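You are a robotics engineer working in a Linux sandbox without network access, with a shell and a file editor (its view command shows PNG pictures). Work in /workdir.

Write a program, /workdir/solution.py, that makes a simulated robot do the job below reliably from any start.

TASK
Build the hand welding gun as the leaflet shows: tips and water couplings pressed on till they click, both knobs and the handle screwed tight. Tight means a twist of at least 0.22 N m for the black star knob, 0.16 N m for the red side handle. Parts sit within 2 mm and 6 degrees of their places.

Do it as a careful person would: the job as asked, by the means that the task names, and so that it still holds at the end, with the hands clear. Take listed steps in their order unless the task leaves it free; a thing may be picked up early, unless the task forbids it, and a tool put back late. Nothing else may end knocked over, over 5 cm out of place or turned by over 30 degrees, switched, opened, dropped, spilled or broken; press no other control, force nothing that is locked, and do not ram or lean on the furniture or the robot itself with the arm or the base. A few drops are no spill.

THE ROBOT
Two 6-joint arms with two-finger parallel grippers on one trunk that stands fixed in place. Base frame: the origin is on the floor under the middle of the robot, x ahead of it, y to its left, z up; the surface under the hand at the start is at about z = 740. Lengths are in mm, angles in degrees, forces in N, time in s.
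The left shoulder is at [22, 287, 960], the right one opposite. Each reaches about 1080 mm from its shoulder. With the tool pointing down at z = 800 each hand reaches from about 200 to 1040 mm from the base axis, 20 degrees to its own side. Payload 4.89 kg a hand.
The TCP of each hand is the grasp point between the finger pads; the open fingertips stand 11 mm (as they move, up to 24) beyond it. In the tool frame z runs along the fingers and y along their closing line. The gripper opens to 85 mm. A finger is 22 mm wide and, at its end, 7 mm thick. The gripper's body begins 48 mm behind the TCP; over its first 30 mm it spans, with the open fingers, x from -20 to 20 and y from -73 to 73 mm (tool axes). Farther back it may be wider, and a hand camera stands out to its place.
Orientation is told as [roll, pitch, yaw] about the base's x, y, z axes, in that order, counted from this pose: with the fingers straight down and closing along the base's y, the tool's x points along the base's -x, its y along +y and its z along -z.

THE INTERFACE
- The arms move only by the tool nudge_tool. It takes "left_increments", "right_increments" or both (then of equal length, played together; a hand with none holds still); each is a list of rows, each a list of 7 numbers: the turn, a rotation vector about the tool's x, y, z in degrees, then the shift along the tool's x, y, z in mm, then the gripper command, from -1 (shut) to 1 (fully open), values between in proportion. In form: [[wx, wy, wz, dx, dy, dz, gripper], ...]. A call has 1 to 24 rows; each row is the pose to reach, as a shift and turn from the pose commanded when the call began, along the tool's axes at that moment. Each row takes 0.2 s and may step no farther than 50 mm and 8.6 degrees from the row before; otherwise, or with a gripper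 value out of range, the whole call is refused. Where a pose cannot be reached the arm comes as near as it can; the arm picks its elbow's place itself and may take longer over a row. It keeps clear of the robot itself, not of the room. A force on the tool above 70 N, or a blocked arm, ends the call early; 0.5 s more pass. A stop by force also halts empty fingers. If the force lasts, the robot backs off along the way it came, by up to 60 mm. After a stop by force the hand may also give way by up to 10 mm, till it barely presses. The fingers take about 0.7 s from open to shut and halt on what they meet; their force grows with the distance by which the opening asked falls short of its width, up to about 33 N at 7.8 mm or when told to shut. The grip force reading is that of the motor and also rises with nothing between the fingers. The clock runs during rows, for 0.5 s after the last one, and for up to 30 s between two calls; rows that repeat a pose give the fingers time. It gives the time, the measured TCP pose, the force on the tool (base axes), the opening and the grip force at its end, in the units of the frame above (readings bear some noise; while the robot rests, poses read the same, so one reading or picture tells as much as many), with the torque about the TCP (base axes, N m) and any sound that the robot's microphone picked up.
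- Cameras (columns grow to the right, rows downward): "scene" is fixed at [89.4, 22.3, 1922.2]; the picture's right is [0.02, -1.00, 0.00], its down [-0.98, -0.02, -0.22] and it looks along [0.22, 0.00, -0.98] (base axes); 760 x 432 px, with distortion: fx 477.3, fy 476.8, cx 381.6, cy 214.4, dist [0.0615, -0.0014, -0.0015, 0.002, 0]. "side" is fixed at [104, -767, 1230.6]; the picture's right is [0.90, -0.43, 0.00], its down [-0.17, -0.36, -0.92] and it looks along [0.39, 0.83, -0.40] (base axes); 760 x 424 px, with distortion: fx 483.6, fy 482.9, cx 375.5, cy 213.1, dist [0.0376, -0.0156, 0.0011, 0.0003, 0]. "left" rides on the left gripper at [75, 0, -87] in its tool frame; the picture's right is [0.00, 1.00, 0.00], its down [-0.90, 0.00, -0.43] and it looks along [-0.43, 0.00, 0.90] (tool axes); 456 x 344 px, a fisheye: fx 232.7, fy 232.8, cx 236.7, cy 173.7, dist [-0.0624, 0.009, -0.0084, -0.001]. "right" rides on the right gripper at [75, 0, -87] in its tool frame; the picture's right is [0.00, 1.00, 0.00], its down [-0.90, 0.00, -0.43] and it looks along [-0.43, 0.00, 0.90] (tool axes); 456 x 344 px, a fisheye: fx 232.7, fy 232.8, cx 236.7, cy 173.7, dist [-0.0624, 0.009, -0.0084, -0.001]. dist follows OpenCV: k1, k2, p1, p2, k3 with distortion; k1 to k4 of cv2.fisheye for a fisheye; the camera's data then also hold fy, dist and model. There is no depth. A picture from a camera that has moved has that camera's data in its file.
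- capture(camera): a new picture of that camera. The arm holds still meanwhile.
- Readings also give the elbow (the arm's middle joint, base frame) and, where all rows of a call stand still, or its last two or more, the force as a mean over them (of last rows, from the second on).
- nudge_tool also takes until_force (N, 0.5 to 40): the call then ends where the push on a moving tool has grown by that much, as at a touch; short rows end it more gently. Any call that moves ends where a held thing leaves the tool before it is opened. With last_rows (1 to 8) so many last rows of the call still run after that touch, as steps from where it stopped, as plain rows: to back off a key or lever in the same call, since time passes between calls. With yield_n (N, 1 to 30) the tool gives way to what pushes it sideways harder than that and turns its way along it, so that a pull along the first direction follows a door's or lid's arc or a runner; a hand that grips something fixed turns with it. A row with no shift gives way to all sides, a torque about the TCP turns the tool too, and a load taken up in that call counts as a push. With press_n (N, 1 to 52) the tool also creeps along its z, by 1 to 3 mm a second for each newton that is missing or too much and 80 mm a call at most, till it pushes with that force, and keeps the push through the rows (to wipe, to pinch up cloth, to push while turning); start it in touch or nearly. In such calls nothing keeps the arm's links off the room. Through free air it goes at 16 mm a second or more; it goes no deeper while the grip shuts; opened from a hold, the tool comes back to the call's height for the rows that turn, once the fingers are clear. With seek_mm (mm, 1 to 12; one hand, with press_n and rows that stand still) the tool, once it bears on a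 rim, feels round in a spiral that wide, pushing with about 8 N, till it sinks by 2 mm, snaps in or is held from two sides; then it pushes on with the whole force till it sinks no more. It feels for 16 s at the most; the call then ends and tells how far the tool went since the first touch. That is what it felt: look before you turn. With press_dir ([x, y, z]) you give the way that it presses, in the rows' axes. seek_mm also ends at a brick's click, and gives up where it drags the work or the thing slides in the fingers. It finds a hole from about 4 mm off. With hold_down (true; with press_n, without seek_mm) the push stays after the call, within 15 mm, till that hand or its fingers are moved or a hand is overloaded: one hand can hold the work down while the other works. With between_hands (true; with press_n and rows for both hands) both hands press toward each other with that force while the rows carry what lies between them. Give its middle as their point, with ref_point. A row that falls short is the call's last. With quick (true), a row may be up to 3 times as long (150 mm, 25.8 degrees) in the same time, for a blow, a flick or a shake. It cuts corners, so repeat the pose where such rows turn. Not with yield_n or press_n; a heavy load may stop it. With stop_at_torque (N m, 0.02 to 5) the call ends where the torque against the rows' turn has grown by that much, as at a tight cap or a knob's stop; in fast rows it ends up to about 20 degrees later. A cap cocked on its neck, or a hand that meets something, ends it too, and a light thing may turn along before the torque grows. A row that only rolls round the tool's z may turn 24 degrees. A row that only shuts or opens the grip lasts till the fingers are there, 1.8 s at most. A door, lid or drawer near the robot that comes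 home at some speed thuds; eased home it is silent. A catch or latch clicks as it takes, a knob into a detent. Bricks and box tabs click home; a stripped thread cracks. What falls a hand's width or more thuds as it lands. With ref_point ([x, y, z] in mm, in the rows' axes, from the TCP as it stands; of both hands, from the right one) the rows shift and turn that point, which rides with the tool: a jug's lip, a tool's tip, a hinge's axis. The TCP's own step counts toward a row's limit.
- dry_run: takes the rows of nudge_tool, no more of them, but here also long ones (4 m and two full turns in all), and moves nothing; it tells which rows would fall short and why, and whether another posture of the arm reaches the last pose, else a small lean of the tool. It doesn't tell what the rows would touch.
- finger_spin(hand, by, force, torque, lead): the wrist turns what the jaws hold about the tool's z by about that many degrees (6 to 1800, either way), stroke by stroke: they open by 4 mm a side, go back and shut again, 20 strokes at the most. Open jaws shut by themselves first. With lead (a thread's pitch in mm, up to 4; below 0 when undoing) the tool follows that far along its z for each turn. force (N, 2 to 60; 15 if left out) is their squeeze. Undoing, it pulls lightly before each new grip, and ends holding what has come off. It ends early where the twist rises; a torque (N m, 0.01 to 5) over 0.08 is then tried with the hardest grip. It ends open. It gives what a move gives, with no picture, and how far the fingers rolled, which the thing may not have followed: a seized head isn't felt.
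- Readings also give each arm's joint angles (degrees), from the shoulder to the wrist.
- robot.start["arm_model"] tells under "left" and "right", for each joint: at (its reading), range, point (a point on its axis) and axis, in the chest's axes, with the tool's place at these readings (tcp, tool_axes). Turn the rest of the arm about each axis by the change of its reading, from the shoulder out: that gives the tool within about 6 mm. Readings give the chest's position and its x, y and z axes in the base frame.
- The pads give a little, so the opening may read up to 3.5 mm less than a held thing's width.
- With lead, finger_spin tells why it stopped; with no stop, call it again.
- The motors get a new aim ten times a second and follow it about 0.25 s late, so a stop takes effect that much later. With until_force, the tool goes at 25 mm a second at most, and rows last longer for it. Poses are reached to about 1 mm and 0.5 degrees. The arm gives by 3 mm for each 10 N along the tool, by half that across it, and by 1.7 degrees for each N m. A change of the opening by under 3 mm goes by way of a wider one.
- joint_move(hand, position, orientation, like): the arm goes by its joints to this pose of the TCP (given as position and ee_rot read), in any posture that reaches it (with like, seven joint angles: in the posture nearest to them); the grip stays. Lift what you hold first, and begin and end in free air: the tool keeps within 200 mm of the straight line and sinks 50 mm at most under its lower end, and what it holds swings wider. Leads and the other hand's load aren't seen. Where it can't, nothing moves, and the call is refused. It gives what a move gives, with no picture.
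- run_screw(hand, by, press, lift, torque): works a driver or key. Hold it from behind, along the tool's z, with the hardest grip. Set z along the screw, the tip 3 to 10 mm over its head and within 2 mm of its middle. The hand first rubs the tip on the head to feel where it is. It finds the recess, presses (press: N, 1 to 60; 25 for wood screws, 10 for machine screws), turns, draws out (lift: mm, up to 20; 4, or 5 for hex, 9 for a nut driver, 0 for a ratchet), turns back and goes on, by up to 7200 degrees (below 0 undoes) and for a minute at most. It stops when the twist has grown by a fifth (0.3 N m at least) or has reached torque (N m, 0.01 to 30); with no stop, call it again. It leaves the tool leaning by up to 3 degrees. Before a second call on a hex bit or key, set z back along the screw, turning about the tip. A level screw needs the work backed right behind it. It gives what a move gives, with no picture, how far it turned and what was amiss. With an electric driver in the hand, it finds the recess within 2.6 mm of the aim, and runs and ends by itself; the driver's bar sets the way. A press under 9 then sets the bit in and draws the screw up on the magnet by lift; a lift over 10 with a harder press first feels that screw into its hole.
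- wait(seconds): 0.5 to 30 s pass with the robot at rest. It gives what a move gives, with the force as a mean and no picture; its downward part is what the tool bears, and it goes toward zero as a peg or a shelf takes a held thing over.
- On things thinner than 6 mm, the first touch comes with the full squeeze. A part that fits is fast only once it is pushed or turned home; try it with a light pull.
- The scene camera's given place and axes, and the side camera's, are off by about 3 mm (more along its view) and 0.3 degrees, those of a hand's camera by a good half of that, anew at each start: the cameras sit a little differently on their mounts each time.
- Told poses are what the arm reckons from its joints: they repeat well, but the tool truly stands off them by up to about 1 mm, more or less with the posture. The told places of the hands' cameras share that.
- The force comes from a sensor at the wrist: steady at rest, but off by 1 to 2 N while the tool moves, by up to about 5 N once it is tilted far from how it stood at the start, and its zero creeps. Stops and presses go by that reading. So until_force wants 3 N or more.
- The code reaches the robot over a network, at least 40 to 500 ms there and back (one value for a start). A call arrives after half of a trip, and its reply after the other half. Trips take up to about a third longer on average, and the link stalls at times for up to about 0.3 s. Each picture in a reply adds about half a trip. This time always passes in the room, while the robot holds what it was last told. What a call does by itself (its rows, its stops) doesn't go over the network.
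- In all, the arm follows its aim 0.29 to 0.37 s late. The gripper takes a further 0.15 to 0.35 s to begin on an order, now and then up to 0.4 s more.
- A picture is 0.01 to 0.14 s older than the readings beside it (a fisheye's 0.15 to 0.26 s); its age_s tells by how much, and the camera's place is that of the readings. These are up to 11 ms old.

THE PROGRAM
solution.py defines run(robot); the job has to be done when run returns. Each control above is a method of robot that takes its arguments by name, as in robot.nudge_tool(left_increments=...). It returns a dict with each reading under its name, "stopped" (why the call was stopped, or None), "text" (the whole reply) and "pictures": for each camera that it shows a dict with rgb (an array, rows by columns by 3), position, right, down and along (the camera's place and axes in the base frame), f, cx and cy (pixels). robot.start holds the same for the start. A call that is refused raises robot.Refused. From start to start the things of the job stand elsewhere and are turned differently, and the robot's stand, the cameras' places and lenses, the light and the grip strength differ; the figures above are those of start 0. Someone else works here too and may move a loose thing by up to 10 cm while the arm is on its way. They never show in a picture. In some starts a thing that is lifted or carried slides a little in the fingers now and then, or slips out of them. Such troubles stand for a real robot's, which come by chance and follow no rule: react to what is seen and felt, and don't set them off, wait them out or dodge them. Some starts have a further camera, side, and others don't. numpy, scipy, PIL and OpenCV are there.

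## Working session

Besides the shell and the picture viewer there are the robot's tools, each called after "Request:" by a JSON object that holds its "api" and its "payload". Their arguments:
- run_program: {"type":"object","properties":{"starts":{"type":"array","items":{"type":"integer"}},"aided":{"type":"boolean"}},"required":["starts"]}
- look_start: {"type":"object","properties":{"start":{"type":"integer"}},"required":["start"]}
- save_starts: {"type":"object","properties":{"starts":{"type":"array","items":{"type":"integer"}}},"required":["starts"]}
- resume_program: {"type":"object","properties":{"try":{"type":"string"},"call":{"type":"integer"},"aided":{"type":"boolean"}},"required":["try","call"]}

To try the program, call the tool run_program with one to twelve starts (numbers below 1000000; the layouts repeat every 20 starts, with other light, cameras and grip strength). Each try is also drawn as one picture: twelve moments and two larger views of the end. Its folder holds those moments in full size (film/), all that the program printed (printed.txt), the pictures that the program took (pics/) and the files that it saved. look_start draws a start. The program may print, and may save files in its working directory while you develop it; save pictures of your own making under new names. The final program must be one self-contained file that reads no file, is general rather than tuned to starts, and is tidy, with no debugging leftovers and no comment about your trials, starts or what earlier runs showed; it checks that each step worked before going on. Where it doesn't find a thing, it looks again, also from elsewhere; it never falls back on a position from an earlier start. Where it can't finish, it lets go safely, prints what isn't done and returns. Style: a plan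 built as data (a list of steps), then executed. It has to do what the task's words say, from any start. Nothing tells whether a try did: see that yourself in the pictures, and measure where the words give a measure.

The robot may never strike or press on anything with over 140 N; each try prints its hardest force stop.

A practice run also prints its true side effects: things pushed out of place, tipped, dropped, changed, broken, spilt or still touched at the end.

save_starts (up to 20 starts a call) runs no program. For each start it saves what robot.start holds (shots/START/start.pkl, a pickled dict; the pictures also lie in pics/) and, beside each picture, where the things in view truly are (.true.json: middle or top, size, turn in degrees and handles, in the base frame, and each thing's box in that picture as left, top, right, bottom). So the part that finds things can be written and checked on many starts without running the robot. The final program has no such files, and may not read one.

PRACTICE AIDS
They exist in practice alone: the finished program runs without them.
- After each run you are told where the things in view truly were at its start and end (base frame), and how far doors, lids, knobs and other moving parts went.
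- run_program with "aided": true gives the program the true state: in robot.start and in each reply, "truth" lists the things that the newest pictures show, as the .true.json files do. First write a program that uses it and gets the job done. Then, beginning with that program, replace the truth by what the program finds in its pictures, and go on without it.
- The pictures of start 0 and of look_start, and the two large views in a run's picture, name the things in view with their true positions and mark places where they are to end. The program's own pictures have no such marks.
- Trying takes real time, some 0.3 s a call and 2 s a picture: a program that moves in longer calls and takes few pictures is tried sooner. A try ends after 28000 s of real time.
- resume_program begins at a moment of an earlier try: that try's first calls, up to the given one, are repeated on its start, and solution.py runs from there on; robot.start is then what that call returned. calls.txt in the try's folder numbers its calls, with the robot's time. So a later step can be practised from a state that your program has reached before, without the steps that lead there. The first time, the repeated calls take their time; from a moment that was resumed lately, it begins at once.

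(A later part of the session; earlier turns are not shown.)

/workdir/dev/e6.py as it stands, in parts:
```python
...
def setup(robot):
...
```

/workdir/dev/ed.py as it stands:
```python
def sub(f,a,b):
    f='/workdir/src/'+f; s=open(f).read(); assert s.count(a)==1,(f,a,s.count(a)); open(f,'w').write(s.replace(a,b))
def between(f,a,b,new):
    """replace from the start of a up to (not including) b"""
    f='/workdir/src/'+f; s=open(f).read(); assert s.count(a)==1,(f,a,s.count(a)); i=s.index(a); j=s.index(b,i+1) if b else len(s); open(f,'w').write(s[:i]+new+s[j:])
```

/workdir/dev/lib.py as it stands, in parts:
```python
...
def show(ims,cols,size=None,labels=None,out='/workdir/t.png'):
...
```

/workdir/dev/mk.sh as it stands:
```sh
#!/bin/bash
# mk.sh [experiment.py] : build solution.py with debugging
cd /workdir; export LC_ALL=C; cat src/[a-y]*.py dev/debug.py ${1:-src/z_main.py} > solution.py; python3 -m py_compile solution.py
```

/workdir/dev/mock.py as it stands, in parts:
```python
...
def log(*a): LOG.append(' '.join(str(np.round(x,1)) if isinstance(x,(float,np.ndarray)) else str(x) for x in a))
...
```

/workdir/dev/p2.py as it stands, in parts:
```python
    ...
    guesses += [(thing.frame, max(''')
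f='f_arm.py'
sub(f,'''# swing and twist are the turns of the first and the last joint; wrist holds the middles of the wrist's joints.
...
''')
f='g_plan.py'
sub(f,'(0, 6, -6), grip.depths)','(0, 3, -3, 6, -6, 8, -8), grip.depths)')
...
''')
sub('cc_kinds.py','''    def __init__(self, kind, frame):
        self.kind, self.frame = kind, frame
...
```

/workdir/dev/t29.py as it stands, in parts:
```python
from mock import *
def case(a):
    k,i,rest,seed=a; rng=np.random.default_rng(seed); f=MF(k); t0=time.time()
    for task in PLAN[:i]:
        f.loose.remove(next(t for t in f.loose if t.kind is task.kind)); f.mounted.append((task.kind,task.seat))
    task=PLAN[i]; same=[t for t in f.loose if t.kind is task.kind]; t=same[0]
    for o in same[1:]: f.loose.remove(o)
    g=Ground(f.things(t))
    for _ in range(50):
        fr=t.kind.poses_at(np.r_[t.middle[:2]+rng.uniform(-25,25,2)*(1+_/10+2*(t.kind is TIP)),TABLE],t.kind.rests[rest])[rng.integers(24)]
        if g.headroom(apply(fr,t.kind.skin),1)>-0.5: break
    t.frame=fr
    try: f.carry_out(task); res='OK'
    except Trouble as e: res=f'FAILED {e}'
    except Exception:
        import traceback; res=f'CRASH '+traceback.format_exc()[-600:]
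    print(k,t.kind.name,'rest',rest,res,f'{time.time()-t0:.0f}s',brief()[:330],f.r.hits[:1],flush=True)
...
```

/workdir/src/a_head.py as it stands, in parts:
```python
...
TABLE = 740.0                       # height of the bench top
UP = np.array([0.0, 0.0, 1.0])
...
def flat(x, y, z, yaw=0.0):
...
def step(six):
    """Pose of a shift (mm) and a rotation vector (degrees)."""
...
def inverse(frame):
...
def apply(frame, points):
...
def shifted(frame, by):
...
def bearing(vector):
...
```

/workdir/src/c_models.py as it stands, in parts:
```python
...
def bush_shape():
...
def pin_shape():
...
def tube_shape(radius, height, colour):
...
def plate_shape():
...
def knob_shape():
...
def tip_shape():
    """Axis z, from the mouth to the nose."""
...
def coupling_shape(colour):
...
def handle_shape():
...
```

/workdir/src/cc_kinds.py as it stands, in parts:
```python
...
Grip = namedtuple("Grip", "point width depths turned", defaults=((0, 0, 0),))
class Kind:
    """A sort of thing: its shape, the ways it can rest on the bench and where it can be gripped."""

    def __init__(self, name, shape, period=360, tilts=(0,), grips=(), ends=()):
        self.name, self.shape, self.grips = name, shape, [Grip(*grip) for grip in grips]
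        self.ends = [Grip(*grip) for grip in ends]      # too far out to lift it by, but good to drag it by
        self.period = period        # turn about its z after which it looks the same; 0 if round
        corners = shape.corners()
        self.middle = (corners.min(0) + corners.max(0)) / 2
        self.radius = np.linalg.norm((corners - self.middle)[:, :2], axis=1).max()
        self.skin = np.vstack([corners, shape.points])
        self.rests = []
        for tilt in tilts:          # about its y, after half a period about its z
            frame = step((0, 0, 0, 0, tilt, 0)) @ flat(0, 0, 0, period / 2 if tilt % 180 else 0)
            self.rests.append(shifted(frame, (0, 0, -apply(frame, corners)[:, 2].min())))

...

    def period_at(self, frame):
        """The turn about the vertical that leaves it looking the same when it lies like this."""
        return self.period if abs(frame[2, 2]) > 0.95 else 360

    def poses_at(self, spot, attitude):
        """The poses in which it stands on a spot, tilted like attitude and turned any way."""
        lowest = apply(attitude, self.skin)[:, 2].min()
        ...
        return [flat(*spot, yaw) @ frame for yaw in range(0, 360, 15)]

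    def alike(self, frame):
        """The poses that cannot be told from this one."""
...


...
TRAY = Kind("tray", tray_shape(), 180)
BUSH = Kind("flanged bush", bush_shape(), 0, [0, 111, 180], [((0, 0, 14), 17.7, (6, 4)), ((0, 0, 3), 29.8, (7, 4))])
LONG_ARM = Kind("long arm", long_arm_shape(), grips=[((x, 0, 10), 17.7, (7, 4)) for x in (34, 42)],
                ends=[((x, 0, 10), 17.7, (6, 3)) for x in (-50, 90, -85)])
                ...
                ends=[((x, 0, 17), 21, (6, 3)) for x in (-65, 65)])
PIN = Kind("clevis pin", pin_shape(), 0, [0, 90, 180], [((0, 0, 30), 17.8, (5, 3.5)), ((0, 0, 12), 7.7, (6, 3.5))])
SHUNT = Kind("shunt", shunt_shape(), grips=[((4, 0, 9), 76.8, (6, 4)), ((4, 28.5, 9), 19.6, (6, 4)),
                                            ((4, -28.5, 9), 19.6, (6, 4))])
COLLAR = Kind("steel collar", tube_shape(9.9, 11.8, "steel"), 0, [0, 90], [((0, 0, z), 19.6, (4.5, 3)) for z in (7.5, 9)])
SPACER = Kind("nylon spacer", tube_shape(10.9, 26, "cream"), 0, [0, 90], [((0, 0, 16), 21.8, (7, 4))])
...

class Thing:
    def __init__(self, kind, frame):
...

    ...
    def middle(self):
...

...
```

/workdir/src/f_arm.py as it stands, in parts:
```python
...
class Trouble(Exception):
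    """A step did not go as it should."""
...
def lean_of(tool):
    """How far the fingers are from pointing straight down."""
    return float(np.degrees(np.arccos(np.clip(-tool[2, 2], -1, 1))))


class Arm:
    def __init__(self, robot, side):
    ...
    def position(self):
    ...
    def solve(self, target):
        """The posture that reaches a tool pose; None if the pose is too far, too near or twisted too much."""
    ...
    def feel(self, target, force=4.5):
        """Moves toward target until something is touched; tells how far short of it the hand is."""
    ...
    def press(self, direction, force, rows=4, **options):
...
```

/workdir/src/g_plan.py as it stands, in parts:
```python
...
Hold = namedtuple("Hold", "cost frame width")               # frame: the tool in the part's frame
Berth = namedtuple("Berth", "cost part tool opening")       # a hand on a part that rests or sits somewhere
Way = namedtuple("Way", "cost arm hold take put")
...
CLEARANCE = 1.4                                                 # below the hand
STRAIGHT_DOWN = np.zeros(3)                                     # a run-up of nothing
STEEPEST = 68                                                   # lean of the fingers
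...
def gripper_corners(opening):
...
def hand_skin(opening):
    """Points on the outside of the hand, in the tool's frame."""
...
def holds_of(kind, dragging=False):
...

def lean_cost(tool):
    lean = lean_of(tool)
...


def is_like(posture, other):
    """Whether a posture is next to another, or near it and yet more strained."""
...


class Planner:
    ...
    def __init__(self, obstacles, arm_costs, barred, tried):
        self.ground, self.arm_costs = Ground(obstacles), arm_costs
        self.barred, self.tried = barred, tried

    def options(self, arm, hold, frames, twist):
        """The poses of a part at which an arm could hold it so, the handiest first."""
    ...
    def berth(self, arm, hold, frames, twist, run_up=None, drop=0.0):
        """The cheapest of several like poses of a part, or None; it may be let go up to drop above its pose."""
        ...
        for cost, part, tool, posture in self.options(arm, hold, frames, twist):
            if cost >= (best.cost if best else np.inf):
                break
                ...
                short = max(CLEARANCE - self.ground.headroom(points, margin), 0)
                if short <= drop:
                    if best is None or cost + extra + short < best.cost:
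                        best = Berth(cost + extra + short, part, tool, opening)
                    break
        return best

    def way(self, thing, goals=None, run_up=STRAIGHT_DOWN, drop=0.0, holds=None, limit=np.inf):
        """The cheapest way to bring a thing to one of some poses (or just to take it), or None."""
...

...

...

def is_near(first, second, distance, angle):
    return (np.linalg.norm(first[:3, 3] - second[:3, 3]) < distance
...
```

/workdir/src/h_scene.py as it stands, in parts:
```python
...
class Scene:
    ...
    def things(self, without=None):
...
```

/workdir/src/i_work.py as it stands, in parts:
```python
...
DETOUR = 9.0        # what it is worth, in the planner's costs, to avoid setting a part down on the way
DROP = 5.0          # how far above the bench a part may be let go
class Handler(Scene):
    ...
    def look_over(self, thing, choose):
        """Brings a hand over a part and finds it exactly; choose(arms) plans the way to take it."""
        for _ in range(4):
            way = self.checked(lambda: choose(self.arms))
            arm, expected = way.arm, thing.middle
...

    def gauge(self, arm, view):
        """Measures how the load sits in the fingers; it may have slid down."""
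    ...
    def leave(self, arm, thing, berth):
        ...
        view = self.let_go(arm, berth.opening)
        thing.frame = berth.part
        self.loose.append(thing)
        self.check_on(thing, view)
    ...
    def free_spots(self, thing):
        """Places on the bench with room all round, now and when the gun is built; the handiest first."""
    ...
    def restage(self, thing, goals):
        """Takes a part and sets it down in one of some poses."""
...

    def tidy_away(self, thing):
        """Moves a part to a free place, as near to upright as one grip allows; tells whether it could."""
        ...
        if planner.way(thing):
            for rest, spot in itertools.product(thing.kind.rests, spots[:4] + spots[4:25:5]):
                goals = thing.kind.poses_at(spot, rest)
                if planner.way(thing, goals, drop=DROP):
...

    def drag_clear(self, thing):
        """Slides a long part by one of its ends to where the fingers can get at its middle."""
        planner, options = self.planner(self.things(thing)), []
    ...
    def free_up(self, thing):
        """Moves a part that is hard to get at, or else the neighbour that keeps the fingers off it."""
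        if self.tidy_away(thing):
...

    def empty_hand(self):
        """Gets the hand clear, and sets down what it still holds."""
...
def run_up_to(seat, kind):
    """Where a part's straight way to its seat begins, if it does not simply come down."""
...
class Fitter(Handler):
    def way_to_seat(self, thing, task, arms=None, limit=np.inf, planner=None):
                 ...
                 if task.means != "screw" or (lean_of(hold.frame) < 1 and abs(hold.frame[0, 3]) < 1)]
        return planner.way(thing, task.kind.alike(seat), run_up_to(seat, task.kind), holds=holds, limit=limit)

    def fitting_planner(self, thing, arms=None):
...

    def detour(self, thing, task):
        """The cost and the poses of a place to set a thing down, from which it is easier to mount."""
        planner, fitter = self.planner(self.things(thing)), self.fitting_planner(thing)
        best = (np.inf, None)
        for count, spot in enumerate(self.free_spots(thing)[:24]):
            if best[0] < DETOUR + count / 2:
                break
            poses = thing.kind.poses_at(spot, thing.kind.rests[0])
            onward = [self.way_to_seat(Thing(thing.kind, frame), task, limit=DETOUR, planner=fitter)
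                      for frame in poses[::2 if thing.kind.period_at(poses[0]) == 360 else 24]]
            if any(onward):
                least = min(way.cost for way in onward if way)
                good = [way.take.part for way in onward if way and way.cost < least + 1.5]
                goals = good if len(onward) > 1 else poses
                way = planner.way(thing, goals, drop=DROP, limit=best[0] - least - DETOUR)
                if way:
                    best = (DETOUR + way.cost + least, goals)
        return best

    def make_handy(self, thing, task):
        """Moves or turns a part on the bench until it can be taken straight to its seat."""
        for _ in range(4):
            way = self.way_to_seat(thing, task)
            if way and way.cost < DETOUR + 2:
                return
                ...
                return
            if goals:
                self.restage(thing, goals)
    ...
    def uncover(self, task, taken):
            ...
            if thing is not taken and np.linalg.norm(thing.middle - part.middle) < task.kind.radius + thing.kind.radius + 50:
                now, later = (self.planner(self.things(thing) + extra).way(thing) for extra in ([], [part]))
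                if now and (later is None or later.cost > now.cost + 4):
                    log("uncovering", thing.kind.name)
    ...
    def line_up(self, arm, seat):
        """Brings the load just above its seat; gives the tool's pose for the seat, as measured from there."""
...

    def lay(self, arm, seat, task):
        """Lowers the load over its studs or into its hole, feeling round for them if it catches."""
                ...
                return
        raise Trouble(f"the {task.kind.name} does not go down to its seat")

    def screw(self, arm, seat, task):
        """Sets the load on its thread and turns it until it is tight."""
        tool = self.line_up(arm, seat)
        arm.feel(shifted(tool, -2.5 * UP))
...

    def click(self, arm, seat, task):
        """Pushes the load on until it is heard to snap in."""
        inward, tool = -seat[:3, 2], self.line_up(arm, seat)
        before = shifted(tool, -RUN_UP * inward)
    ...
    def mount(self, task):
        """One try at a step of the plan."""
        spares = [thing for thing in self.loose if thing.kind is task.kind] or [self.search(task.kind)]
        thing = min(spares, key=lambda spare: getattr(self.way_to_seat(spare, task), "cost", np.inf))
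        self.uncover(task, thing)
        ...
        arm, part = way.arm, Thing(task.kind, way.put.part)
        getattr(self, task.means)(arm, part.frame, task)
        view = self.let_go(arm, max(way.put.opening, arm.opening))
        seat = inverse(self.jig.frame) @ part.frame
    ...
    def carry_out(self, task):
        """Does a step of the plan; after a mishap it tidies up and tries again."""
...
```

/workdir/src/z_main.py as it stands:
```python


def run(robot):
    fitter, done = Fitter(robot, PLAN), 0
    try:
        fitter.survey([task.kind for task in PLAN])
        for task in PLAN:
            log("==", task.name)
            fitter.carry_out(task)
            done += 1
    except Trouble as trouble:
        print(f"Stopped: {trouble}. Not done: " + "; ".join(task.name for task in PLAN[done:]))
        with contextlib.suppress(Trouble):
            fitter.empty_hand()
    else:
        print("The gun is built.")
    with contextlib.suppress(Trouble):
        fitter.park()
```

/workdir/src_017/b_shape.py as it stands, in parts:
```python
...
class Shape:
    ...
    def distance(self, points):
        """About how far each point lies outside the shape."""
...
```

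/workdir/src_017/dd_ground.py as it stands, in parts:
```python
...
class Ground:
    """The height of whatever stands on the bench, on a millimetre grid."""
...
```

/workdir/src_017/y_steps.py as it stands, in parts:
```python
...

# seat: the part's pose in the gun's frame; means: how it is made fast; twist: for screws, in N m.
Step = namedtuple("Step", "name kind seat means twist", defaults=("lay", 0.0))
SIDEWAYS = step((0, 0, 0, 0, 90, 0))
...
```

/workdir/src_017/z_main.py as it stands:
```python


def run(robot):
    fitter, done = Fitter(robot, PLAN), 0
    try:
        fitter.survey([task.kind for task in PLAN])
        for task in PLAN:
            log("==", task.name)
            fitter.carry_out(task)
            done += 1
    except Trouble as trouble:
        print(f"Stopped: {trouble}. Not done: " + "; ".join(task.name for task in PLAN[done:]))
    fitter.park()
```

```bash
cd /workdir/dev; python3 - <<'E'
from ed import *
between('cc_kinds.py','    def __init__(self, name, shape','    def period_at','''    def __init__(self, name, shape, period=360, tilts=(0,), landings=(0,), grips=(), ends=()):
        self.name, self.shape, self.grips = name, shape, [Grip(*grip) for grip in grips]
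        self.ends = [Grip(*grip) for grip in ends]      # too far out to lift it by, but good to drag it by
        self.period = period        # turn about its z after which it looks the same; 0 if round
        corners = shape.corners()
        self.middle = (corners.min(0) + corners.max(0)) / 2
        self.radius = np.linalg.norm((corners - self.middle)[:, :2], axis=1).max()
        self.skin = np.vstack([corners, shape.points])
        self.tilts = np.array(tilts)
        self.rests = [self.tilted(tilt) for tilt in tilts]
        self.landings = [self.tilted(tilt) for tilt in landings]        # how it may be let go, the best first

    def tilted(self, tilt):
        frame = step((0, 0, 0, 0, tilt, 0)) @ flat(0, 0, 0, self.period / 2 if tilt % 180 else 0)
        return shifted(frame, (0, 0, -apply(frame, self.skin)[:, 2].min()))

    def rest_of(self, frame):
        """The number of the rest that a pose is nearest to."""
        return int(np.abs(self.tilts - np.degrees(np.arccos(np.clip(frame[2, 2], -1, 1)))).argmin())

''')
between('cc_kinds.py','    def poses_at','    def alike','''    def poses_at(self, spot, attitude, yaws=range(0, 360, 15)):
        """The poses in which it stands on a spot of the bench, tilted like attitude."""
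        lowest = apply(attitude, self.skin)[:, 2].min()
        frame = shifted(attitude, -np.r_[apply(attitude, self.middle)[:2], lowest])
        return [flat(*spot[:2], TABLE, yaw) @ frame for yaw in yaws]

    def settled(self, frame):
        """The pose that it comes to rest in when it is let go."""
        rest = self.rests[self.rest_of(frame)]
        axis = 0 if abs(rest[2, 2]) > 0.95 else 2
        return self.poses_at(apply(frame, self.middle), rest, [bearing(frame[:3, axis]) - bearing(rest[:3, axis])])[0]

''')
between('cc_kinds.py','BUSH = Kind','LONG_ARM = Kind','''BUSH = Kind("flanged bush", bush_shape(), 0, [0, 111, 180], [0, 21, 36, 111, 135],
            [((0, 0, 14), 17.7, (6, 4)), ((0, 0, 3), 29.8, (7, 4))])
''')
between('cc_kinds.py','PIN = Kind','SHUNT = Kind','''PIN = Kind("clevis pin", pin_shape(), 0, [0, 90, 180], [90, 105, 120],
           [((0, 0, 30), 17.8, (5, 3.5)), ((0, 0, 12), 7.7, (6, 3.5))])
''')
between('cc_kinds.py','COLLAR = Kind','class Thing','''COLLAR = Kind("steel collar", tube_shape(9.9, 11.8, "steel"), 0, [0, 90], [0, 15, 30],
              [((0, 0, z), 19.6, (4.5, 3)) for z in (7.5, 9)])
SPACER = Kind("nylon spacer", tube_shape(10.9, 26, "cream"), 0, [0, 90], [0, 15], [((0, 0, 16), 21.8, (7, 4))])
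PLATE = Kind("side plate", plate_shape(), grips=[((9, 0, 22), 12, (12, 6))])
KNOB = Kind("star knob", knob_shape(), 60, [0, 90, 180], [0, 15, 90, 105],
            [((0, 0, 14), 32.2, (7, 4)), ((0, 0, 14), 35.6, (7, 4), (0, 0, 30))])
TIP = Kind("tip", tip_shape(), 0, [90, 0], [90, 75], [((0, 0, 12), 15.8, (5, 3))])
HANDLE = Kind("side handle", handle_shape(), 0, [0, 93.4], [0, 93.4], [((0, 0, 68), 28.6, (12, 6))])
RED_COUPLING, BLUE_COUPLING = (
    Kind(colour + " coupling", coupling_shape(colour), 0, [0, 90], [0, 90], [((0, 0, 21), 18.7, (6, 4))])
    for colour in ("red", "blue"))


''')
between('g_plan.py','def lean_cost','def is_like','''def least_costs(holds, frames, drop=0.0):
    """What each hold costs at the least on a part in one of some poses, for its lean; endless if the bench is in the way."""
    tools = np.array(frames)[:, None] @ np.array([hold.frame for hold in holds])
    corners = np.array([gripper_corners(hold.width) for hold in holds])
    lowest = np.einsum("fhj,hcj->fhc", tools[..., 2, :3], corners).min(-1) + tools[..., 2, 3]
    return np.where(lowest + drop < TABLE + CLEARANCE, np.inf, lean_cost(tools)).min(0)


def lean_cost(tools):
    lean = lean_of(tools)
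    return np.where(lean < STEEPEST, 1.5 * (lean / 15) ** 1.3, np.inf)


''')
sub('f_arm.py','''    return float(np.degrees(np.arccos(np.clip(-tool[2, 2], -1, 1))))''','''    return np.degrees(np.arccos(np.clip(-tool[..., 2, 2], -1, 1)))''')
sub('g_plan.py','''        self.barred, self.tried = barred, tried
''','''        self.barred, self.tried = barred, tried
        self.takes = {}
''')
between('g_plan.py','    def way(self','def is_near','''    def take(self, arm, hold, thing):
        """The berth from which an arm can take a thing with a hold, or None."""
        key = (arm, hold.frame.tobytes(), thing)
        if key not in self.takes:
            present = arm.solve(arm.aim)
            self.takes[key] = self.berth(arm, hold, thing.kind.alike(thing.frame), present.twist if present else 0)
        return self.takes[key]

    def way(self, thing, goals=None, run_up=STRAIGHT_DOWN, drop=0.0, holds=None, limit=np.inf):
        """The cheapest way to bring a thing to one of some poses (or just to take it), or None."""
        holds, best = holds_of(thing.kind) if holds is None else holds, None
        bounds = least_costs(holds, thing.kind.alike(thing.frame)[:6]) + [hold.cost for hold in holds]
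        if goals:
            bounds += least_costs(holds, goals[:6], drop)
        for bound, hold in sorted(zip(bounds, holds), key=lambda pair: pair[0]):
            for arm, arm_cost in self.arm_costs.items():
                take = bound + arm_cost < limit and self.take(arm, hold, thing)
                put = take and goals and self.berth(arm, hold, goals, arm.solve(take.tool).twist, run_up, drop)
                if take and (put or not goals):
                    cost = arm_cost + hold.cost + take.cost + (put.cost if goals else 0)
                    if cost < limit:
                        best, limit = Way(cost, arm, hold, take, put), cost
        return best


''')
sub('i_work.py','        thing.frame = berth.part\n','        thing.frame = thing.kind.settled(berth.part)\n')
sub('i_work.py','''            for rest, spot in itertools.product(thing.kind.rests, spots[:4] + spots[4:25:5]):
                goals = thing.kind.poses_at(spot, rest)''','''            for landing, spot in itertools.product(thing.kind.landings, spots[:4] + spots[4:25:5]):
                goals = thing.kind.poses_at(spot, landing)''')
between('i_work.py','    def detour','    def make_handy','''    def detour(self, thing, task):
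        """The cost and the poses of a place to set a thing down, from which it is easier to mount."""
        kind, planner, fitter = thing.kind, self.planner(self.things(thing)), self.fitting_planner(thing)
        spots = self.free_spots(thing)[:24]
        best = (np.inf, None)
        for rank, landing in enumerate(landing for landing in kind.landings if kind.rest_of(landing) == 0):
            for count, spot in enumerate(spots):
                extra, goals = DETOUR + rank + count / 4, kind.poses_at(spot, landing)
                if extra < best[0] and planner.way(thing, goals, drop=DROP, limit=best[0] - extra):
                    trials = goals[::2 if kind.period_at(kind.rests[0]) == 360 else 24]
                    onward = np.array([cost_of(self.way_to_seat(Thing(kind, kind.settled(goal)), task, limit=DETOUR, planner=fitter))
                                       for goal in trials])
                    if len(trials) > 1:
                        goals = [goal for goal, cost in zip(trials, onward) if cost < onward.min() + 1.5]
                    cost = extra + onward.min() + cost_of(goals and planner.way(thing, goals, drop=DROP))
                    best = min(best, (cost, goals), key=lambda option: option[0])
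        return best

''')
between('i_work.py','            way = self.way_to_seat(thing, task)\n            if way and way.cost < DETOUR + 2','            if goals:','''            direct = cost_of(self.way_to_seat(thing, task))
            if direct < DETOUR + 2:
                return
            roundabout, goals = self.detour(thing, task)
            log("detour", roundabout, direct)
            if direct < roundabout:
                return
''')
sub('i_work.py','key=lambda spare: getattr(self.way_to_seat(spare, task), "cost", np.inf))','key=lambda spare: cost_of(self.way_to_seat(spare, task)))')
sub('i_work.py','''                now, later = (self.planner(self.things(thing) + extra).way(thing) for extra in ([], [part]))
                if now and (later is None or later.cost > now.cost + 4):''','''                now, later = (cost_of(self.planner(self.things(thing) + extra).way(thing)) for extra in ([], [part]))
                if later > now + 4:''')
sub('g_plan.py','def is_like(','''def cost_of(way):
    return way.cost if way else np.inf


def is_like(''')
E
timeout 570 python3 t29.py > o.txt 2>&1; cat o.txt
```

```text
40 flanged bush rest 1 OK 23s detour 25.9 inf; flanged b:r13/l51; flanged b:r2/l0 []
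40 flanged bush rest 2 OK 22s detour inf inf; flanged b:l10/l45; detour 24.9 inf; flanged b:l12/l51 []
45 flanged bush rest 2 OK 22s detour inf inf; flanged b:r11/l30; detour 24.7 inf; flanged b:r12/l51; flanged b:r2/l0 []
40 clevis pin rest 1 CRASH Traceback (most recent call last):
  File "/workdir/dev/t29.py", line 13, in case
    try: f.carry_out(task); res='OK'
         ~~~~~~~~~~~^^^^^^
  File "/workdir/src/i_work.py", line 376, in carry_out
    self.search(*lost)
    ~~~~~~~~~~~^^^^^^^
  File "/workdir/dev/mock.py", line 51, in search
    def search(s,kind,near=None): raise AssertionError('search '+kind.name)
                                  ^^^^^^^^^^^^^^^^^^^^^^^^^^^^^^^^^^^^^^^^^
AssertionError: search clevis pin
 7s detour inf inf; TROUBLE the clevis pin cannot be gripped where it lies []
45 flanged bush rest 1 FAILED no way to take hold 265s detour inf inf; steel col:r1/l0; detour inf inf; steel col:r0/l0; detour inf inf; steel col:r0/l0; detour inf inf; steel col:r0/l0; TROUBLE no way to take hold; detour inf inf; steel col:r0/l0; detour inf inf; steel col:r0/l0; detour inf inf; steel col:r0/l0; detour inf inf; steel col:r0/l0; TROUBLE no way to take hold; detour i []
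45 clevis pin rest 1 FAILED no way to take hold 211s detour inf inf; clevis pi:r2/l0; detour inf inf; clevis pi:r0/l0; detour inf inf; clevis pi:r0/l0; detour inf inf; clevis pi:r0/l0; TROUBLE no way to take hold; detour inf inf; clevis pi:r0/l0; detour inf inf; clevis pi:r0/l0; detour inf inf; clevis pi:r0/l0; detour inf inf; clevis pi:r0/l0; TROUBLE no way to take hold; detour i []
40 clevis pin rest 2 FAILED no way to take hold 203s detour inf inf; clevis pi:l21/l45; detour inf inf; detour inf inf; detour inf inf; TROUBLE no way to take hold; detour inf inf; detour inf inf; detour inf inf; detour inf inf; TROUBLE no way to take hold; detour inf inf; detour inf inf; detour inf inf; detour inf inf; TROUBLE no way to take hold; detour inf inf; detour inf inf;  []
40 steel collar rest 1 OK 10s detour 33.0 inf; steel col:l22/l15 []
45 clevis pin rest 2 FAILED no way to take hold 196s detour inf inf; clevis pi:l15/l45; detour inf inf; detour inf inf; detour inf inf; TROUBLE no way to take hold; detour inf inf; detour inf inf; detour inf inf; detour inf inf; TROUBLE no way to take hold; detour inf inf; detour inf inf; detour inf inf; detour inf inf; TROUBLE no way to take hold; detour inf inf; detour inf inf;  []
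45 steel collar rest 1 OK 16s detour 20.8 18.1; steel col:r18/l60 []
```

```bash
cd /workdir/dev; python3 - <<'E'
from ed import *
sub('g_plan.py','Berth = namedtuple("Berth", "cost part tool opening")       # a hand on a part that rests or sits somewhere',
 'Berth = namedtuple("Berth", "cost part tool opening drop")  # a hand on a part that rests or sits somewhere')
sub('g_plan.py','''                if short <= drop:
                    if best is None or cost + extra + short < best.cost:
                        best = Berth(cost + extra + short, part, tool, opening)
                    break
''','''                if short <= drop and cost + extra + 3 * short ** 0.5 < cost_of(best):
                    best = Berth(cost + extra + 3 * short ** 0.5, part, tool, opening, short)
                if short == 0:
                    break
''')
sub('g_plan.py','if cost >= (best.cost if best else np.inf):','if cost >= cost_of(best):')
sub('g_plan.py','''def cost_of(way):
    return way.cost if way else np.inf''','''def cost_of(option):
    return option.cost if option else np.inf''')
sub('y_steps.py','''# seat: the part's pose in the gun's frame; means: how it is made fast; twist: for screws, in N m.
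Step = namedtuple("Step", "name kind seat means twist", defaults=("lay", 0.0))''','''# seat: the part's pose in the gun's frame; means: how it is made fast; twist: for screws, in N m;
# slide: how far it may be left to slide home by itself when the fingers cannot follow it.
Step = namedtuple("Step", "name kind seat means twist slide", defaults=("lay", 0.0, 0.0))''')
s=open('/workdir/src/y_steps.py').read()
import re
for k,v in (('BUSH',10),('PIN',9),('COLLAR',3),('SPACER',10)):
    s=re.sub(r'(, %s, flat\(.*\))\),'%k,r'\1, slide=%d),'%v,s)
open('/workdir/src/y_steps.py','w').write(s)
sub('i_work.py','run_up_to(seat, task.kind), holds=holds, limit=limit)','run_up_to(seat, task.kind), task.slide, holds, limit)')
sub('i_work.py','''        getattr(self, task.means)(arm, part.frame, task)
''','''        getattr(self, task.means)(arm, way.put, task)
''')
between('i_work.py','    def lay(','        raise Trouble(f"the {task.kind.name} does not go down','''    def lay(self, arm, berth, task):
        """Lowers the load over its studs or into its hole, feeling round for them if it catches."""
        for _ in range(3):
            tool = shifted(self.line_up(arm, berth.part), berth.drop * UP)
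            arm.feel(shifted(tool, -2.5 * UP))
            log("landed", arm.position - tool[:3, 3])
            for _ in range(2):
                if arm.position[2] - tool[2, 3] > 2:
                    arm.press(-UP, 8, seek_mm=4)
                    log("sought", arm.position - tool[:3, 3])
            if arm.position[2] - tool[2, 3] < 2:
                return
''')
sub('i_work.py','''    def screw(self, arm, seat, task):
        """Sets the load on its thread and turns it until it is tight."""
        tool = self.line_up(arm, seat)''','''    def screw(self, arm, berth, task):
        """Sets the load on its thread and turns it until it is tight."""
        tool = self.line_up(arm, berth.part)''')
sub('i_work.py','''    def click(self, arm, seat, task):''','''    def click(self, arm, berth, task):''')
sub('i_work.py','inward, tool = -seat[:3, 2], self.line_up(arm, seat)','inward, tool = -berth.part[:3, 2], self.line_up(arm, berth.part)')
between('i_work.py','    def tidy_away','    def drag_clear','''    def tidy_away(self, thing, away_from=None):
        """Moves a part to a free place, as near to upright as one grip allows; tells whether it could."""
        planner = self.planner(self.things(thing))
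        spots = [spot for spot in self.free_spots(thing)
                 if away_from is None or np.linalg.norm(spot - away_from.middle) > away_from.kind.radius + 160]
        if planner.way(thing):
            for landing, spot in itertools.product(thing.kind.landings, spots[:4] + spots[4:25:5]):
                goals = thing.kind.poses_at(spot, landing)
                if planner.way(thing, goals, drop=DROP):
                    self.restage(thing, goals)
                    return True
        return False

''')
between('i_work.py','        """Moves a part that is hard to get at','    def empty_hand','''        """Moves a part that is hard to get at, or else a neighbour that keeps the fingers off it."""
        if self.tidy_away(thing):
            return
        way = self.planner([other for other in self.things() if other not in self.loose]).way(thing)
        if way:
            hand = apply(way.take.tool, hand_skin(way.take.opening))
            gaps = {other: other.kind.shape.distance(apply(inverse(other.frame), hand)).min()
                    for other in self.loose if other is not thing}
            if any(gaps[other] < 10 and self.tidy_away(other, thing) for other in sorted(gaps, key=gaps.get)):
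                return
        self.drag_clear(thing)

''')
s=open('t29.py').read()
s=s.replace("    with mp","    if sys.argv[1:]: C=[c for c in C if str(c[1]) in sys.argv[1:]]\n    with mp")
open('t29.py','w').write(s)
s=open('mock.py').read()
s=s.replace("    def gauge(s","    def carry_out(s,task):\n        for k in range(3):\n            try: return s.mount(task)\n            except Trouble as e:\n                log('TROUBLE',e)\n                if k==2 or s.lost: raise\n    def lay(s,arm,b,task):\n        if b.drop: log('detour drop',b.drop)\n        return super().lay(arm,b,task)\n    def gauge(s")
open('mock.py','w').write(s)
E
cat /workdir/src/y_steps.py | sed -n 5,24p; timeout 570 python3 t29.py > o.txt 2>&1; cat o.txt
```

```text
# seat: the part's pose in the gun's frame; means: how it is made fast; twist: for screws, in N m;
# slide: how far it may be left to slide home by itself when the fingers cannot follow it.
Step = namedtuple("Step", "name kind seat means twist slide", defaults=("lay", 0.0, 0.0))
SIDEWAYS = step((0, 0, 0, 0, 90, 0))

PLAN = [
    Step("bush on the pivot", BUSH, flat(*PIVOT, DECK), slide=10),
    Step("long arm on the bush", LONG_ARM, flat(*PIVOT, 41.3)),
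    Step("short arm on its two studs", SHORT_ARM, flat(*STUD_THREADED, 41)),
    Step("air cylinder between post and long arm", CYLINDER, flat(-83, -65, 45.5, 90)),
    Step("clevis pin through the rear lug", PIN, flat(*POST, 45), slide=9),
    Step("clevis pin through the rod's eye", PIN, flat(*ARM_EYE, 45), slide=9),
    Step("shunt on its two studs", SHUNT, flat(41, -28.5, 57.3)),
    Step("collar on the long arm's stud", COLLAR, flat(*STUD_ARM, 71.5), slide=3),
    Step("collar on the bus bar's stud", COLLAR, flat(*STUD_BUS, 71.5), slide=3),
    Step("spacer on the pivot", SPACER, flat(*PIVOT, 57.3), slide=10),
    Step("spacer on the plain stud", SPACER, flat(*STUD_PLAIN, 57.3), slide=10),
    Step("spacer on the threaded stud", SPACER, flat(*STUD_THREADED, 57.3), slide=10),
    Step("side plate on the spacers", PLATE, flat(0, -55, 83.5)),
    Step("knob on the pivot", KNOB, flat(*PIVOT, 88), "screw", 0.22),
45 flanged bush rest 1 FAILED the flanged bush cannot be gripped where it lies 5s detour inf inf; TROUBLE the flanged bush cannot be gripped where it lies []
40 flanged bush rest 1 OK 30s detour 25.9 28.5; flanged b:r13/l51; flanged b:r2/l0 []
40 flanged bush rest 2 OK 35s detour inf inf; flanged b:l10/l45; detour 24.9 28.2; flanged b:l12/l51 []
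40 clevis pin rest 1 FAILED the clevis pin cannot be gripped where it lies 7s detour inf inf; TROUBLE the clevis pin cannot be gripped where it lies []
45 clevis pin rest 1 OK 8s detour inf 23.9; clevis pi:l24/l30; detour drop 7.8 []
45 flanged bush rest 2 OK 28s detour inf inf; flanged b:r11/l30; detour 24.7 28.2; flanged b:r12/l51; flanged b:r2/l0 []
45 clevis pin rest 2 OK 13s detour inf inf; clevis pi:l16/l45; detour inf 24.8; clevis pi:r25/l30; detour drop 7.8 []
40 clevis pin rest 2 OK 21s detour inf inf; clevis pi:l21/l45; detour inf inf; detour inf 21.6; clevis pi:l22/l60; detour drop 0.9 []
40 steel collar rest 1 OK 13s detour 35.0 inf; steel col:l24/l15 []
45 steel collar rest 1 OK 22s detour 20.8 18.1; steel col:r18/l60 []
40 nylon spacer rest 1 FAILED the nylon spacer cannot be gripped where it lies 15s detour 32.5 26.5; OOR; OOR; TROUBLE no way to take hold; detour inf inf; TROUBLE the nylon spacer cannot be gripped where it lies []
45 nylon spacer rest 1 FAILED the nylon spacer cannot be gripped where it lies 4s detour inf inf; TROUBLE the nylon spacer cannot be gripped where it lies []
45 star knob rest 1 OK 12s detour 23.4 inf; star knob:l14/l30 []
40 star knob rest 1 FAILED the star knob cannot be gripped where it lies 16s detour 27.9 inf; OOR; TROUBLE no way to take hold; detour inf inf; TROUBLE the star knob cannot be gripped where it lies []
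40 star knob rest 2 OK 17s detour inf inf; star knob:l22/l60; detour 22.4 inf; star knob:l13/l60 []
45 star knob rest 2 OK 26s detour inf inf; star knob:l22/l60; detour 28.2 inf; star knob:l19/l45 [('unsolved', 'left', array([ 480., -246.,  860.]), 45)]
40 tip rest 1 OK 32s detour 23.7 inf; tip:l11/l30 []
45 tip rest 1 OK 23s detour 23.5 inf; tip:l11/l45 []
40 side handle rest 1 OK 8s detour 23.9 inf; side hand:l15/l48 []
40 blue coupling rest 1 OK 7s detour 23.8 20.2; blue coup:l20/l30 []
45 blue coupling rest 1 OK 7s detour 27.3 25.7; blue coup:r26/l30 []
45 side handle rest 1 FAILED no way to take hold 36s detour inf inf; detour inf inf; detour inf inf; detour inf inf; TROUBLE no way to take hold; detour inf inf; detour inf inf; detour inf inf; detour inf inf; TROUBLE no way to take hold; detour inf inf; detour inf inf; detour inf inf; detour inf inf; TROUBLE no way to take hold []
45 tip rest 0 FAILED the tip cannot be gripped where it lies 2s detour inf inf; TROUBLE the tip cannot be gripped where it lies []
40 tip rest 0 OK 19s detour 19.7 14.7; tip:l15/l15 []
```

```bash
cd /workdir/dev; python3 - <<'E'
s=open('t29.py').read()
s=s.replace("def case(a):\n","def setup(a):\n").replace("    t.frame=fr\n","    t.frame=fr; return f,t,task\ndef case(a):\n    k,i,rest,seed=a; t0=time.time(); f,t,task=setup(a)\n")
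open('t29.py','w').write(s)
E
cat > t31.py <<'E'
from t29 import *
ims=[];L=[]
for k,i,r in [(45,0,1),(40,5,1),(40,11,1),(45,11,1),(40,14,1),(45,17,1),(45,16,0)]:
    f,t,task=setup((k,i,r,k+i)); g=Ground(f.things(t)).grown[0]; h=Ground([t]).grown[0]
    x,y=(t.middle[:2]-Ground.ORIGIN).astype(int); sl=np.s_[x-120:x+120,y-120:y+120]
    im=np.dstack([np.clip((g[sl]>TABLE)*80+(g[sl]-TABLE)*2,0,255)]*3).astype(np.uint8); im[h[sl]>TABLE]=(255,60,60)
    ims.append(cv2.resize(im[::-1,::-1].copy(),None,fx=1.3,fy=1.3)); L.append(f'{k} {t.kind.name} {t.middle[:2].round()}')
show(ims,4,labels=L)
E
python3 t31.py
```

```text
(no output)
```

View /workdir/t.png

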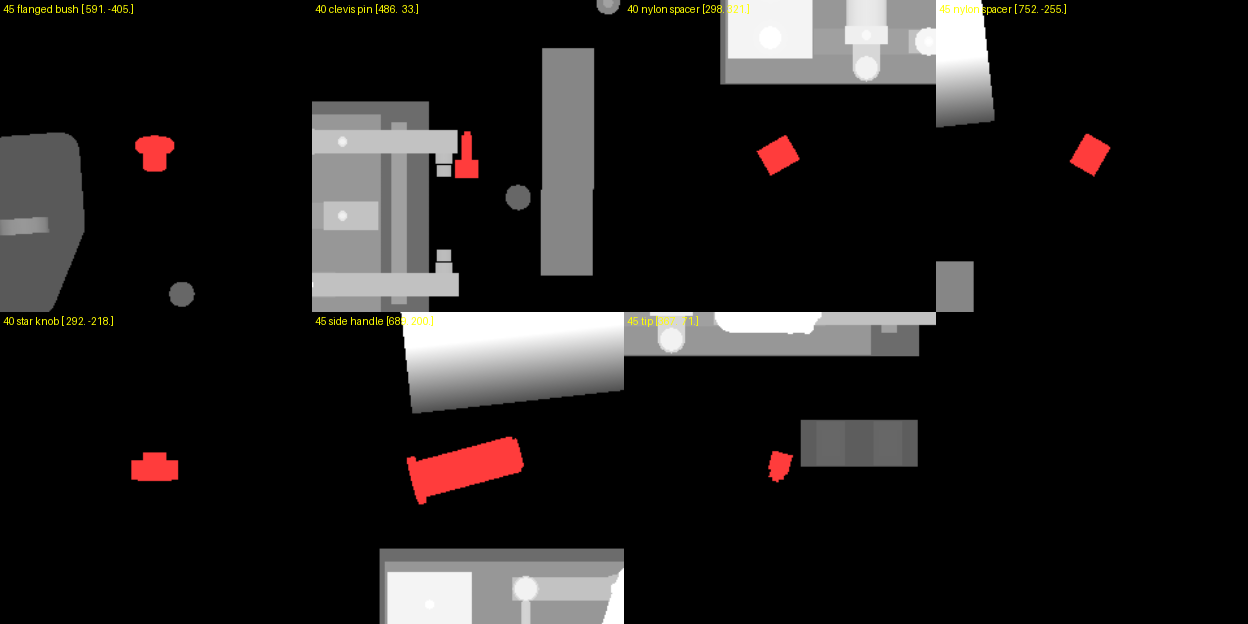

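```bash
cd /workdir/dev; cat > t32.py <<'E'
from t29 import *
for k,i,r in [(45,0,1),(45,11,1),(40,11,1),(40,14,1),(45,17,1),(45,16,0)]:
    f,t,task=setup((k,i,r,k+i)); p=f.planner(f.things(t)); w=p.way(t)
    H=holds_of(t.kind); b=least_costs(H,t.kind.alike(t.frame)[:6])
    print(k,t.kind.name,w and (w.arm.side,round(w.cost,1),lean_of(w.take.tool)),np.isfinite(b).sum(),[sum(bool(p.take(a,h,t)) for h,c in zip(H,b) if np.isfinite(c)) for a in f.arms],[s[:2].round() for s in f.free_spots(t)[:4]],t.frame[:3,3],apply(t.frame,t.kind.skin)[:,2].min())
    if w:
        for l in t.kind.landings: print('   ',[round(cost_of(p.way(t,t.kind.poses_at(s,l),drop=DROP)),1) for s in f.free_spots(t)[:3]])
E
python3 t32.py
```

```text
45 flanged bush ('right', np.float64(2.2), np.float64(5.9999999999999645)) 185 [0, 77] [array([ 648., -249.]), array([ 546., -409.]), array([ 580., -409.]), array([ 614., -409.])] [ 600.91 -404.56  755.81] 740.0
    [inf, inf, inf]
    [inf, inf, inf]
    [inf, inf, inf]
    [inf, inf, inf]
    [inf, inf, inf]
45 nylon spacer ('right', np.float64(1.4), np.float64(0.0)) 122 [0, 80] [array([ 716., -209.]), array([ 648., -249.]), array([682.,  31.]), array([ 682., -249.])] [ 740.32 -248.62  750.9 ] 740.0
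    [inf, inf, inf]
    [inf, inf, inf]
40 nylon spacer ('left', np.float64(0.6), np.float64(0.0)) 122 [32, 73] [array([582., 170.]), array([582., 130.]), array([344., -30.]), array([582.,  90.])] [304.57 309.46 750.9 ] 740.0
    [np.float64(27.1), np.float64(27.2), np.float64(26.5)]
    [np.float64(22.4), np.float64(22.4), np.float64(22.4)]
40 star knob ('left', np.float64(0.6), np.float64(0.0)) 190 [181, 105] [array([ 344., -150.]), array([ 344., -190.]), array([ 378., -190.]), array([ 378., -230.])] [ 303.36 -217.76  756.1 ] 740.0
    [np.float64(18.8), np.float64(18.8), np.float64(18.8)]
    [np.float64(21.1), np.float64(21.0), np.float64(21.0)]
    [inf, inf, inf]
    [inf, inf, inf]
45 side handle ('left', np.float64(0.5), np.float64(3.399999999999739)) 130 [44, 64] [array([682., 271.]), array([443., 351.]), array([477., 351.]), array([511., 351.])] [678.12 240.77 759.15] 740.0
    [inf, inf, inf]
    [np.float64(0.7), np.float64(0.7), np.float64(0.7)]
45 tip ('left', np.float64(4.7), np.float64(0.0)) 82 [10, 14] [array([ 444., -129.]), array([ 444., -169.]), array([ 444., -209.]), array([443., 311.])] [378.05  68.32 747.9 ] 740.0
    [np.float64(6.1), np.float64(6.1), np.float64(6.1)]
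    [np.float64(7.6), np.float64(7.6), np.float64(7.6)]
```

```bash
cd /workdir/dev; python3 - <<'E'
from ed import *
sub('cc_kinds.py','''        return [flat(*spot[:2], TABLE, yaw) @ frame for yaw in yaws]
''','''        frames = [frame] if abs(frame[2, 2]) > 0.99 or self.period == 360 else [frame, frame @ flat(0, 0, 0, 180)]
        return [flat(*spot[:2], TABLE, yaw) @ frame for yaw in yaws for frame in frames]
''')
sub('cc_kinds.py','''        self.ends = [Grip(*grip) for grip in ends]      # too far out to lift it by, but good to drag it by
        self.period = period        # turn about its z after which it looks the same; 0 if round
        corners = shape.corners()
''','''        self.period = period        # turn about its z after which it looks the same; 0 if round
        corners = shape.corners()
        length = corners[:, 2].max()
        if period < 360 and not ends:
            ends = [((0, 0, length / 2), length, (5, 2), (90, 0, 0))]
        self.ends = [Grip(*grip) for grip in ends]      # no good for lifting, but for dragging it out of a tight place
''')
sub('cc_kinds.py','[0, 90], [0, 15, 30],','[0, 90], [0, 15, 30, 90],')
sub('cc_kinds.py','[0, 90], [0, 15], [((0, 0, 16)','[0, 90], [0, 15, 90], [((0, 0, 16)')
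sub('cc_kinds.py','[((0, 0, 68), 28.6, (12, 6))])','[((0, 0, 68), 28.6, (12, 6))],\n              [((0, 0, z), 28.6, (8, 4)) for z in (22, 45, 82)])')
sub('i_work.py','''        if planner.way(thing):
            for landing, spot in itertools.product(thing.kind.landings, spots[:4] + spots[4:25:5]):
                goals = thing.kind.poses_at(spot, landing)
                if planner.way(thing, goals, drop=DROP):
                    self.restage(thing, goals)
                    return True
''','''        righting = [hold for hold in holds_of(kind) if 40 < lean_of(hold.frame) < 65]
        for landing, spot in itertools.product(kind.landings, spots[:4] + spots[4:25:5]):
            goals = kind.poses_at(spot, landing)
            if kind.rest_of(landing) and planner.way(thing, goals, drop=DROP):
                goals = [goal for goal in goals if planner.way(Thing(kind, kind.settled(goal)), holds=righting)]
            if goals and planner.way(thing, goals, drop=DROP):
                self.restage(thing, goals)
                return True
''')
sub('i_work.py','''        planner = self.planner(self.things(thing))
        spots = [spot''','''        kind, planner = thing.kind, self.planner(self.things(thing))
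        spots = [spot''')
between('i_work.py','        spots = self.free_spots(thing)[:24]','        return best\n\n    def make_handy','''        oriented, spots = kind.period_at(kind.rests[0]) == 360, self.free_spots(thing)[:24]
        best = (np.inf, None)
        for rank, landing in enumerate(landing for landing in kind.landings if kind.rest_of(landing) == 0):
            for count, spot in enumerate(spots):
                extra, goals = DETOUR + rank + count / 4, kind.poses_at(spot, landing, range(0, 360, 30))
                if extra < best[0] and planner.way(thing, goals, drop=DROP, limit=best[0] - extra):
                    onward = [cost_of(self.way_to_seat(Thing(kind, kind.settled(goal)), task, limit=DETOUR, planner=fitter))
                              for goal in (goals if oriented else goals[:1])]
                    if oriented:
                        goals = [goal for goal, cost in zip(goals, onward) if cost < min(onward) + 1.5]
                    cost = extra + min(onward) + cost_of(goals and planner.way(thing, goals, drop=DROP))
                    best = min(best, (cost, goals), key=lambda option: option[0])
''')
sub('i_work.py','''        """Slides a long part by one of its ends to where the fingers can get at its middle."""''','''        """Slides a part by its ends to where the fingers can get at its middle."""''')
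sub('i_work.py','        for _ in range(4):\n            direct','        for _ in range(6):\n            direct')
E
timeout 570 python3 t29.py > o.txt 2>&1; cat o.txt
```

```text
40 flanged bush rest 1 OK 15s detour 25.0 28.8; flanged b:l12/l21 []
45 flanged bush rest 1 OK 19s detour 25.9 28.8; flanged b:r13/l51; flanged b:r2/l0 []
40 flanged bush rest 2 OK 18s detour inf inf; flanged b:l10/l30; detour 24.9 28.5; flanged b:l12/l21 []
45 flanged bush rest 2 OK 20s detour inf inf; flanged b:r11/l30; detour 24.7 28.2; flanged b:r12/l51; flanged b:r2/l0 []
40 clevis pin rest 1 FAILED the clevis pin cannot be gripped where it lies 6s detour inf inf; TROUBLE the clevis pin cannot be gripped where it lies []
45 clevis pin rest 1 OK 9s detour inf inf; clevis pi:l5/l15; detour inf 21.5; clevis pi:r22/l60 []
40 clevis pin rest 2 OK 12s detour inf inf; clevis pi:r19/l30; detour inf 22.6; clevis pi:l23/l60; detour drop 0.9 []
45 clevis pin rest 2 OK 8s detour inf inf; clevis pi:l16/l45; detour inf 24.8; clevis pi:r25/l30; detour drop 7.8 []
45 steel collar rest 1 OK 8s detour 19.4 inf; steel col:l8/l15 []
40 steel collar rest 1 OK 13s detour inf inf; steel col:l8/l15; detour 20.4 inf; steel col:r9/l15; steel col:r0/l0 []
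45 nylon spacer rest 1 OK 4s detour 22.4 16.2; nylon spa:r16/l30 []
40 nylon spacer rest 1 OK 6s detour 27.9 inf; nylon spa:l17/l15 []
45 star knob rest 1 OK 6s detour 23.6 inf; star knob:r14/l60; star knob:r0/l0 []
40 star knob rest 1 OK 8s detour 22.9 inf; star knob:l14/l30 []
40 star knob rest 2 OK 10s detour inf inf; star knob:l22/l60; detour 22.5 inf; star knob:l13/l60 []
45 star knob rest 2 OK 14s detour inf inf; star knob:l22/l60; detour 26.2 inf; star knob:r16/l15; star knob:r0/l0 []
45 tip rest 1 OK 32s detour 23.5 inf; tip:l11/l45 []
40 tip rest 1 OK 38s detour 23.7 inf; tip:l11/l30 []
40 side handle rest 1 OK 5s detour 23.4 inf; side hand:l14/l48 []
45 side handle rest 1 OK 9s detour inf inf; detour 23.3 inf; side hand:l14/l48 []
40 blue coupling rest 1 OK 8s detour 25.7 27.0; blue coup:r17/l30; blue coup:r0/l0 []
45 blue coupling rest 1 OK 8s detour inf inf; blue coup:l7/l0; detour 24.2 18.2; blue coup:l18/l45 []
40 tip rest 0 OK 11s detour inf inf; dragging [-27.5  47.6   0. ] []
45 tip rest 0 FAILED the tip cannot be gripped where it lies 7s detour inf inf; TROUBLE the tip cannot be gripped where it lies []
```

```bash
cd /workdir/dev; timeout 500 python3 mock.py 22 47 > o.txt 2>&1; cut -c1-500 o.txt; python3 -m pyflakes ../solution.py 2>&1 | head -3; ./mk.sh; wc ../solution.py
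```

```text
47 OK 82s rows 1357 [] detour 13.3 inf; star knob:l4/l0; detour 23.3 19.5; blue coup:l20/l30  0 []
22 OK 88s rows 1336 [('air cylinder', 19)] detour inf inf; dragging [27.5 47.6  0. ]; red coupl:r1/l0; blue coup:r0/l0  0 []
python3.13: No module named pyflakes
 1924 11428 94755 ../solution.py
```

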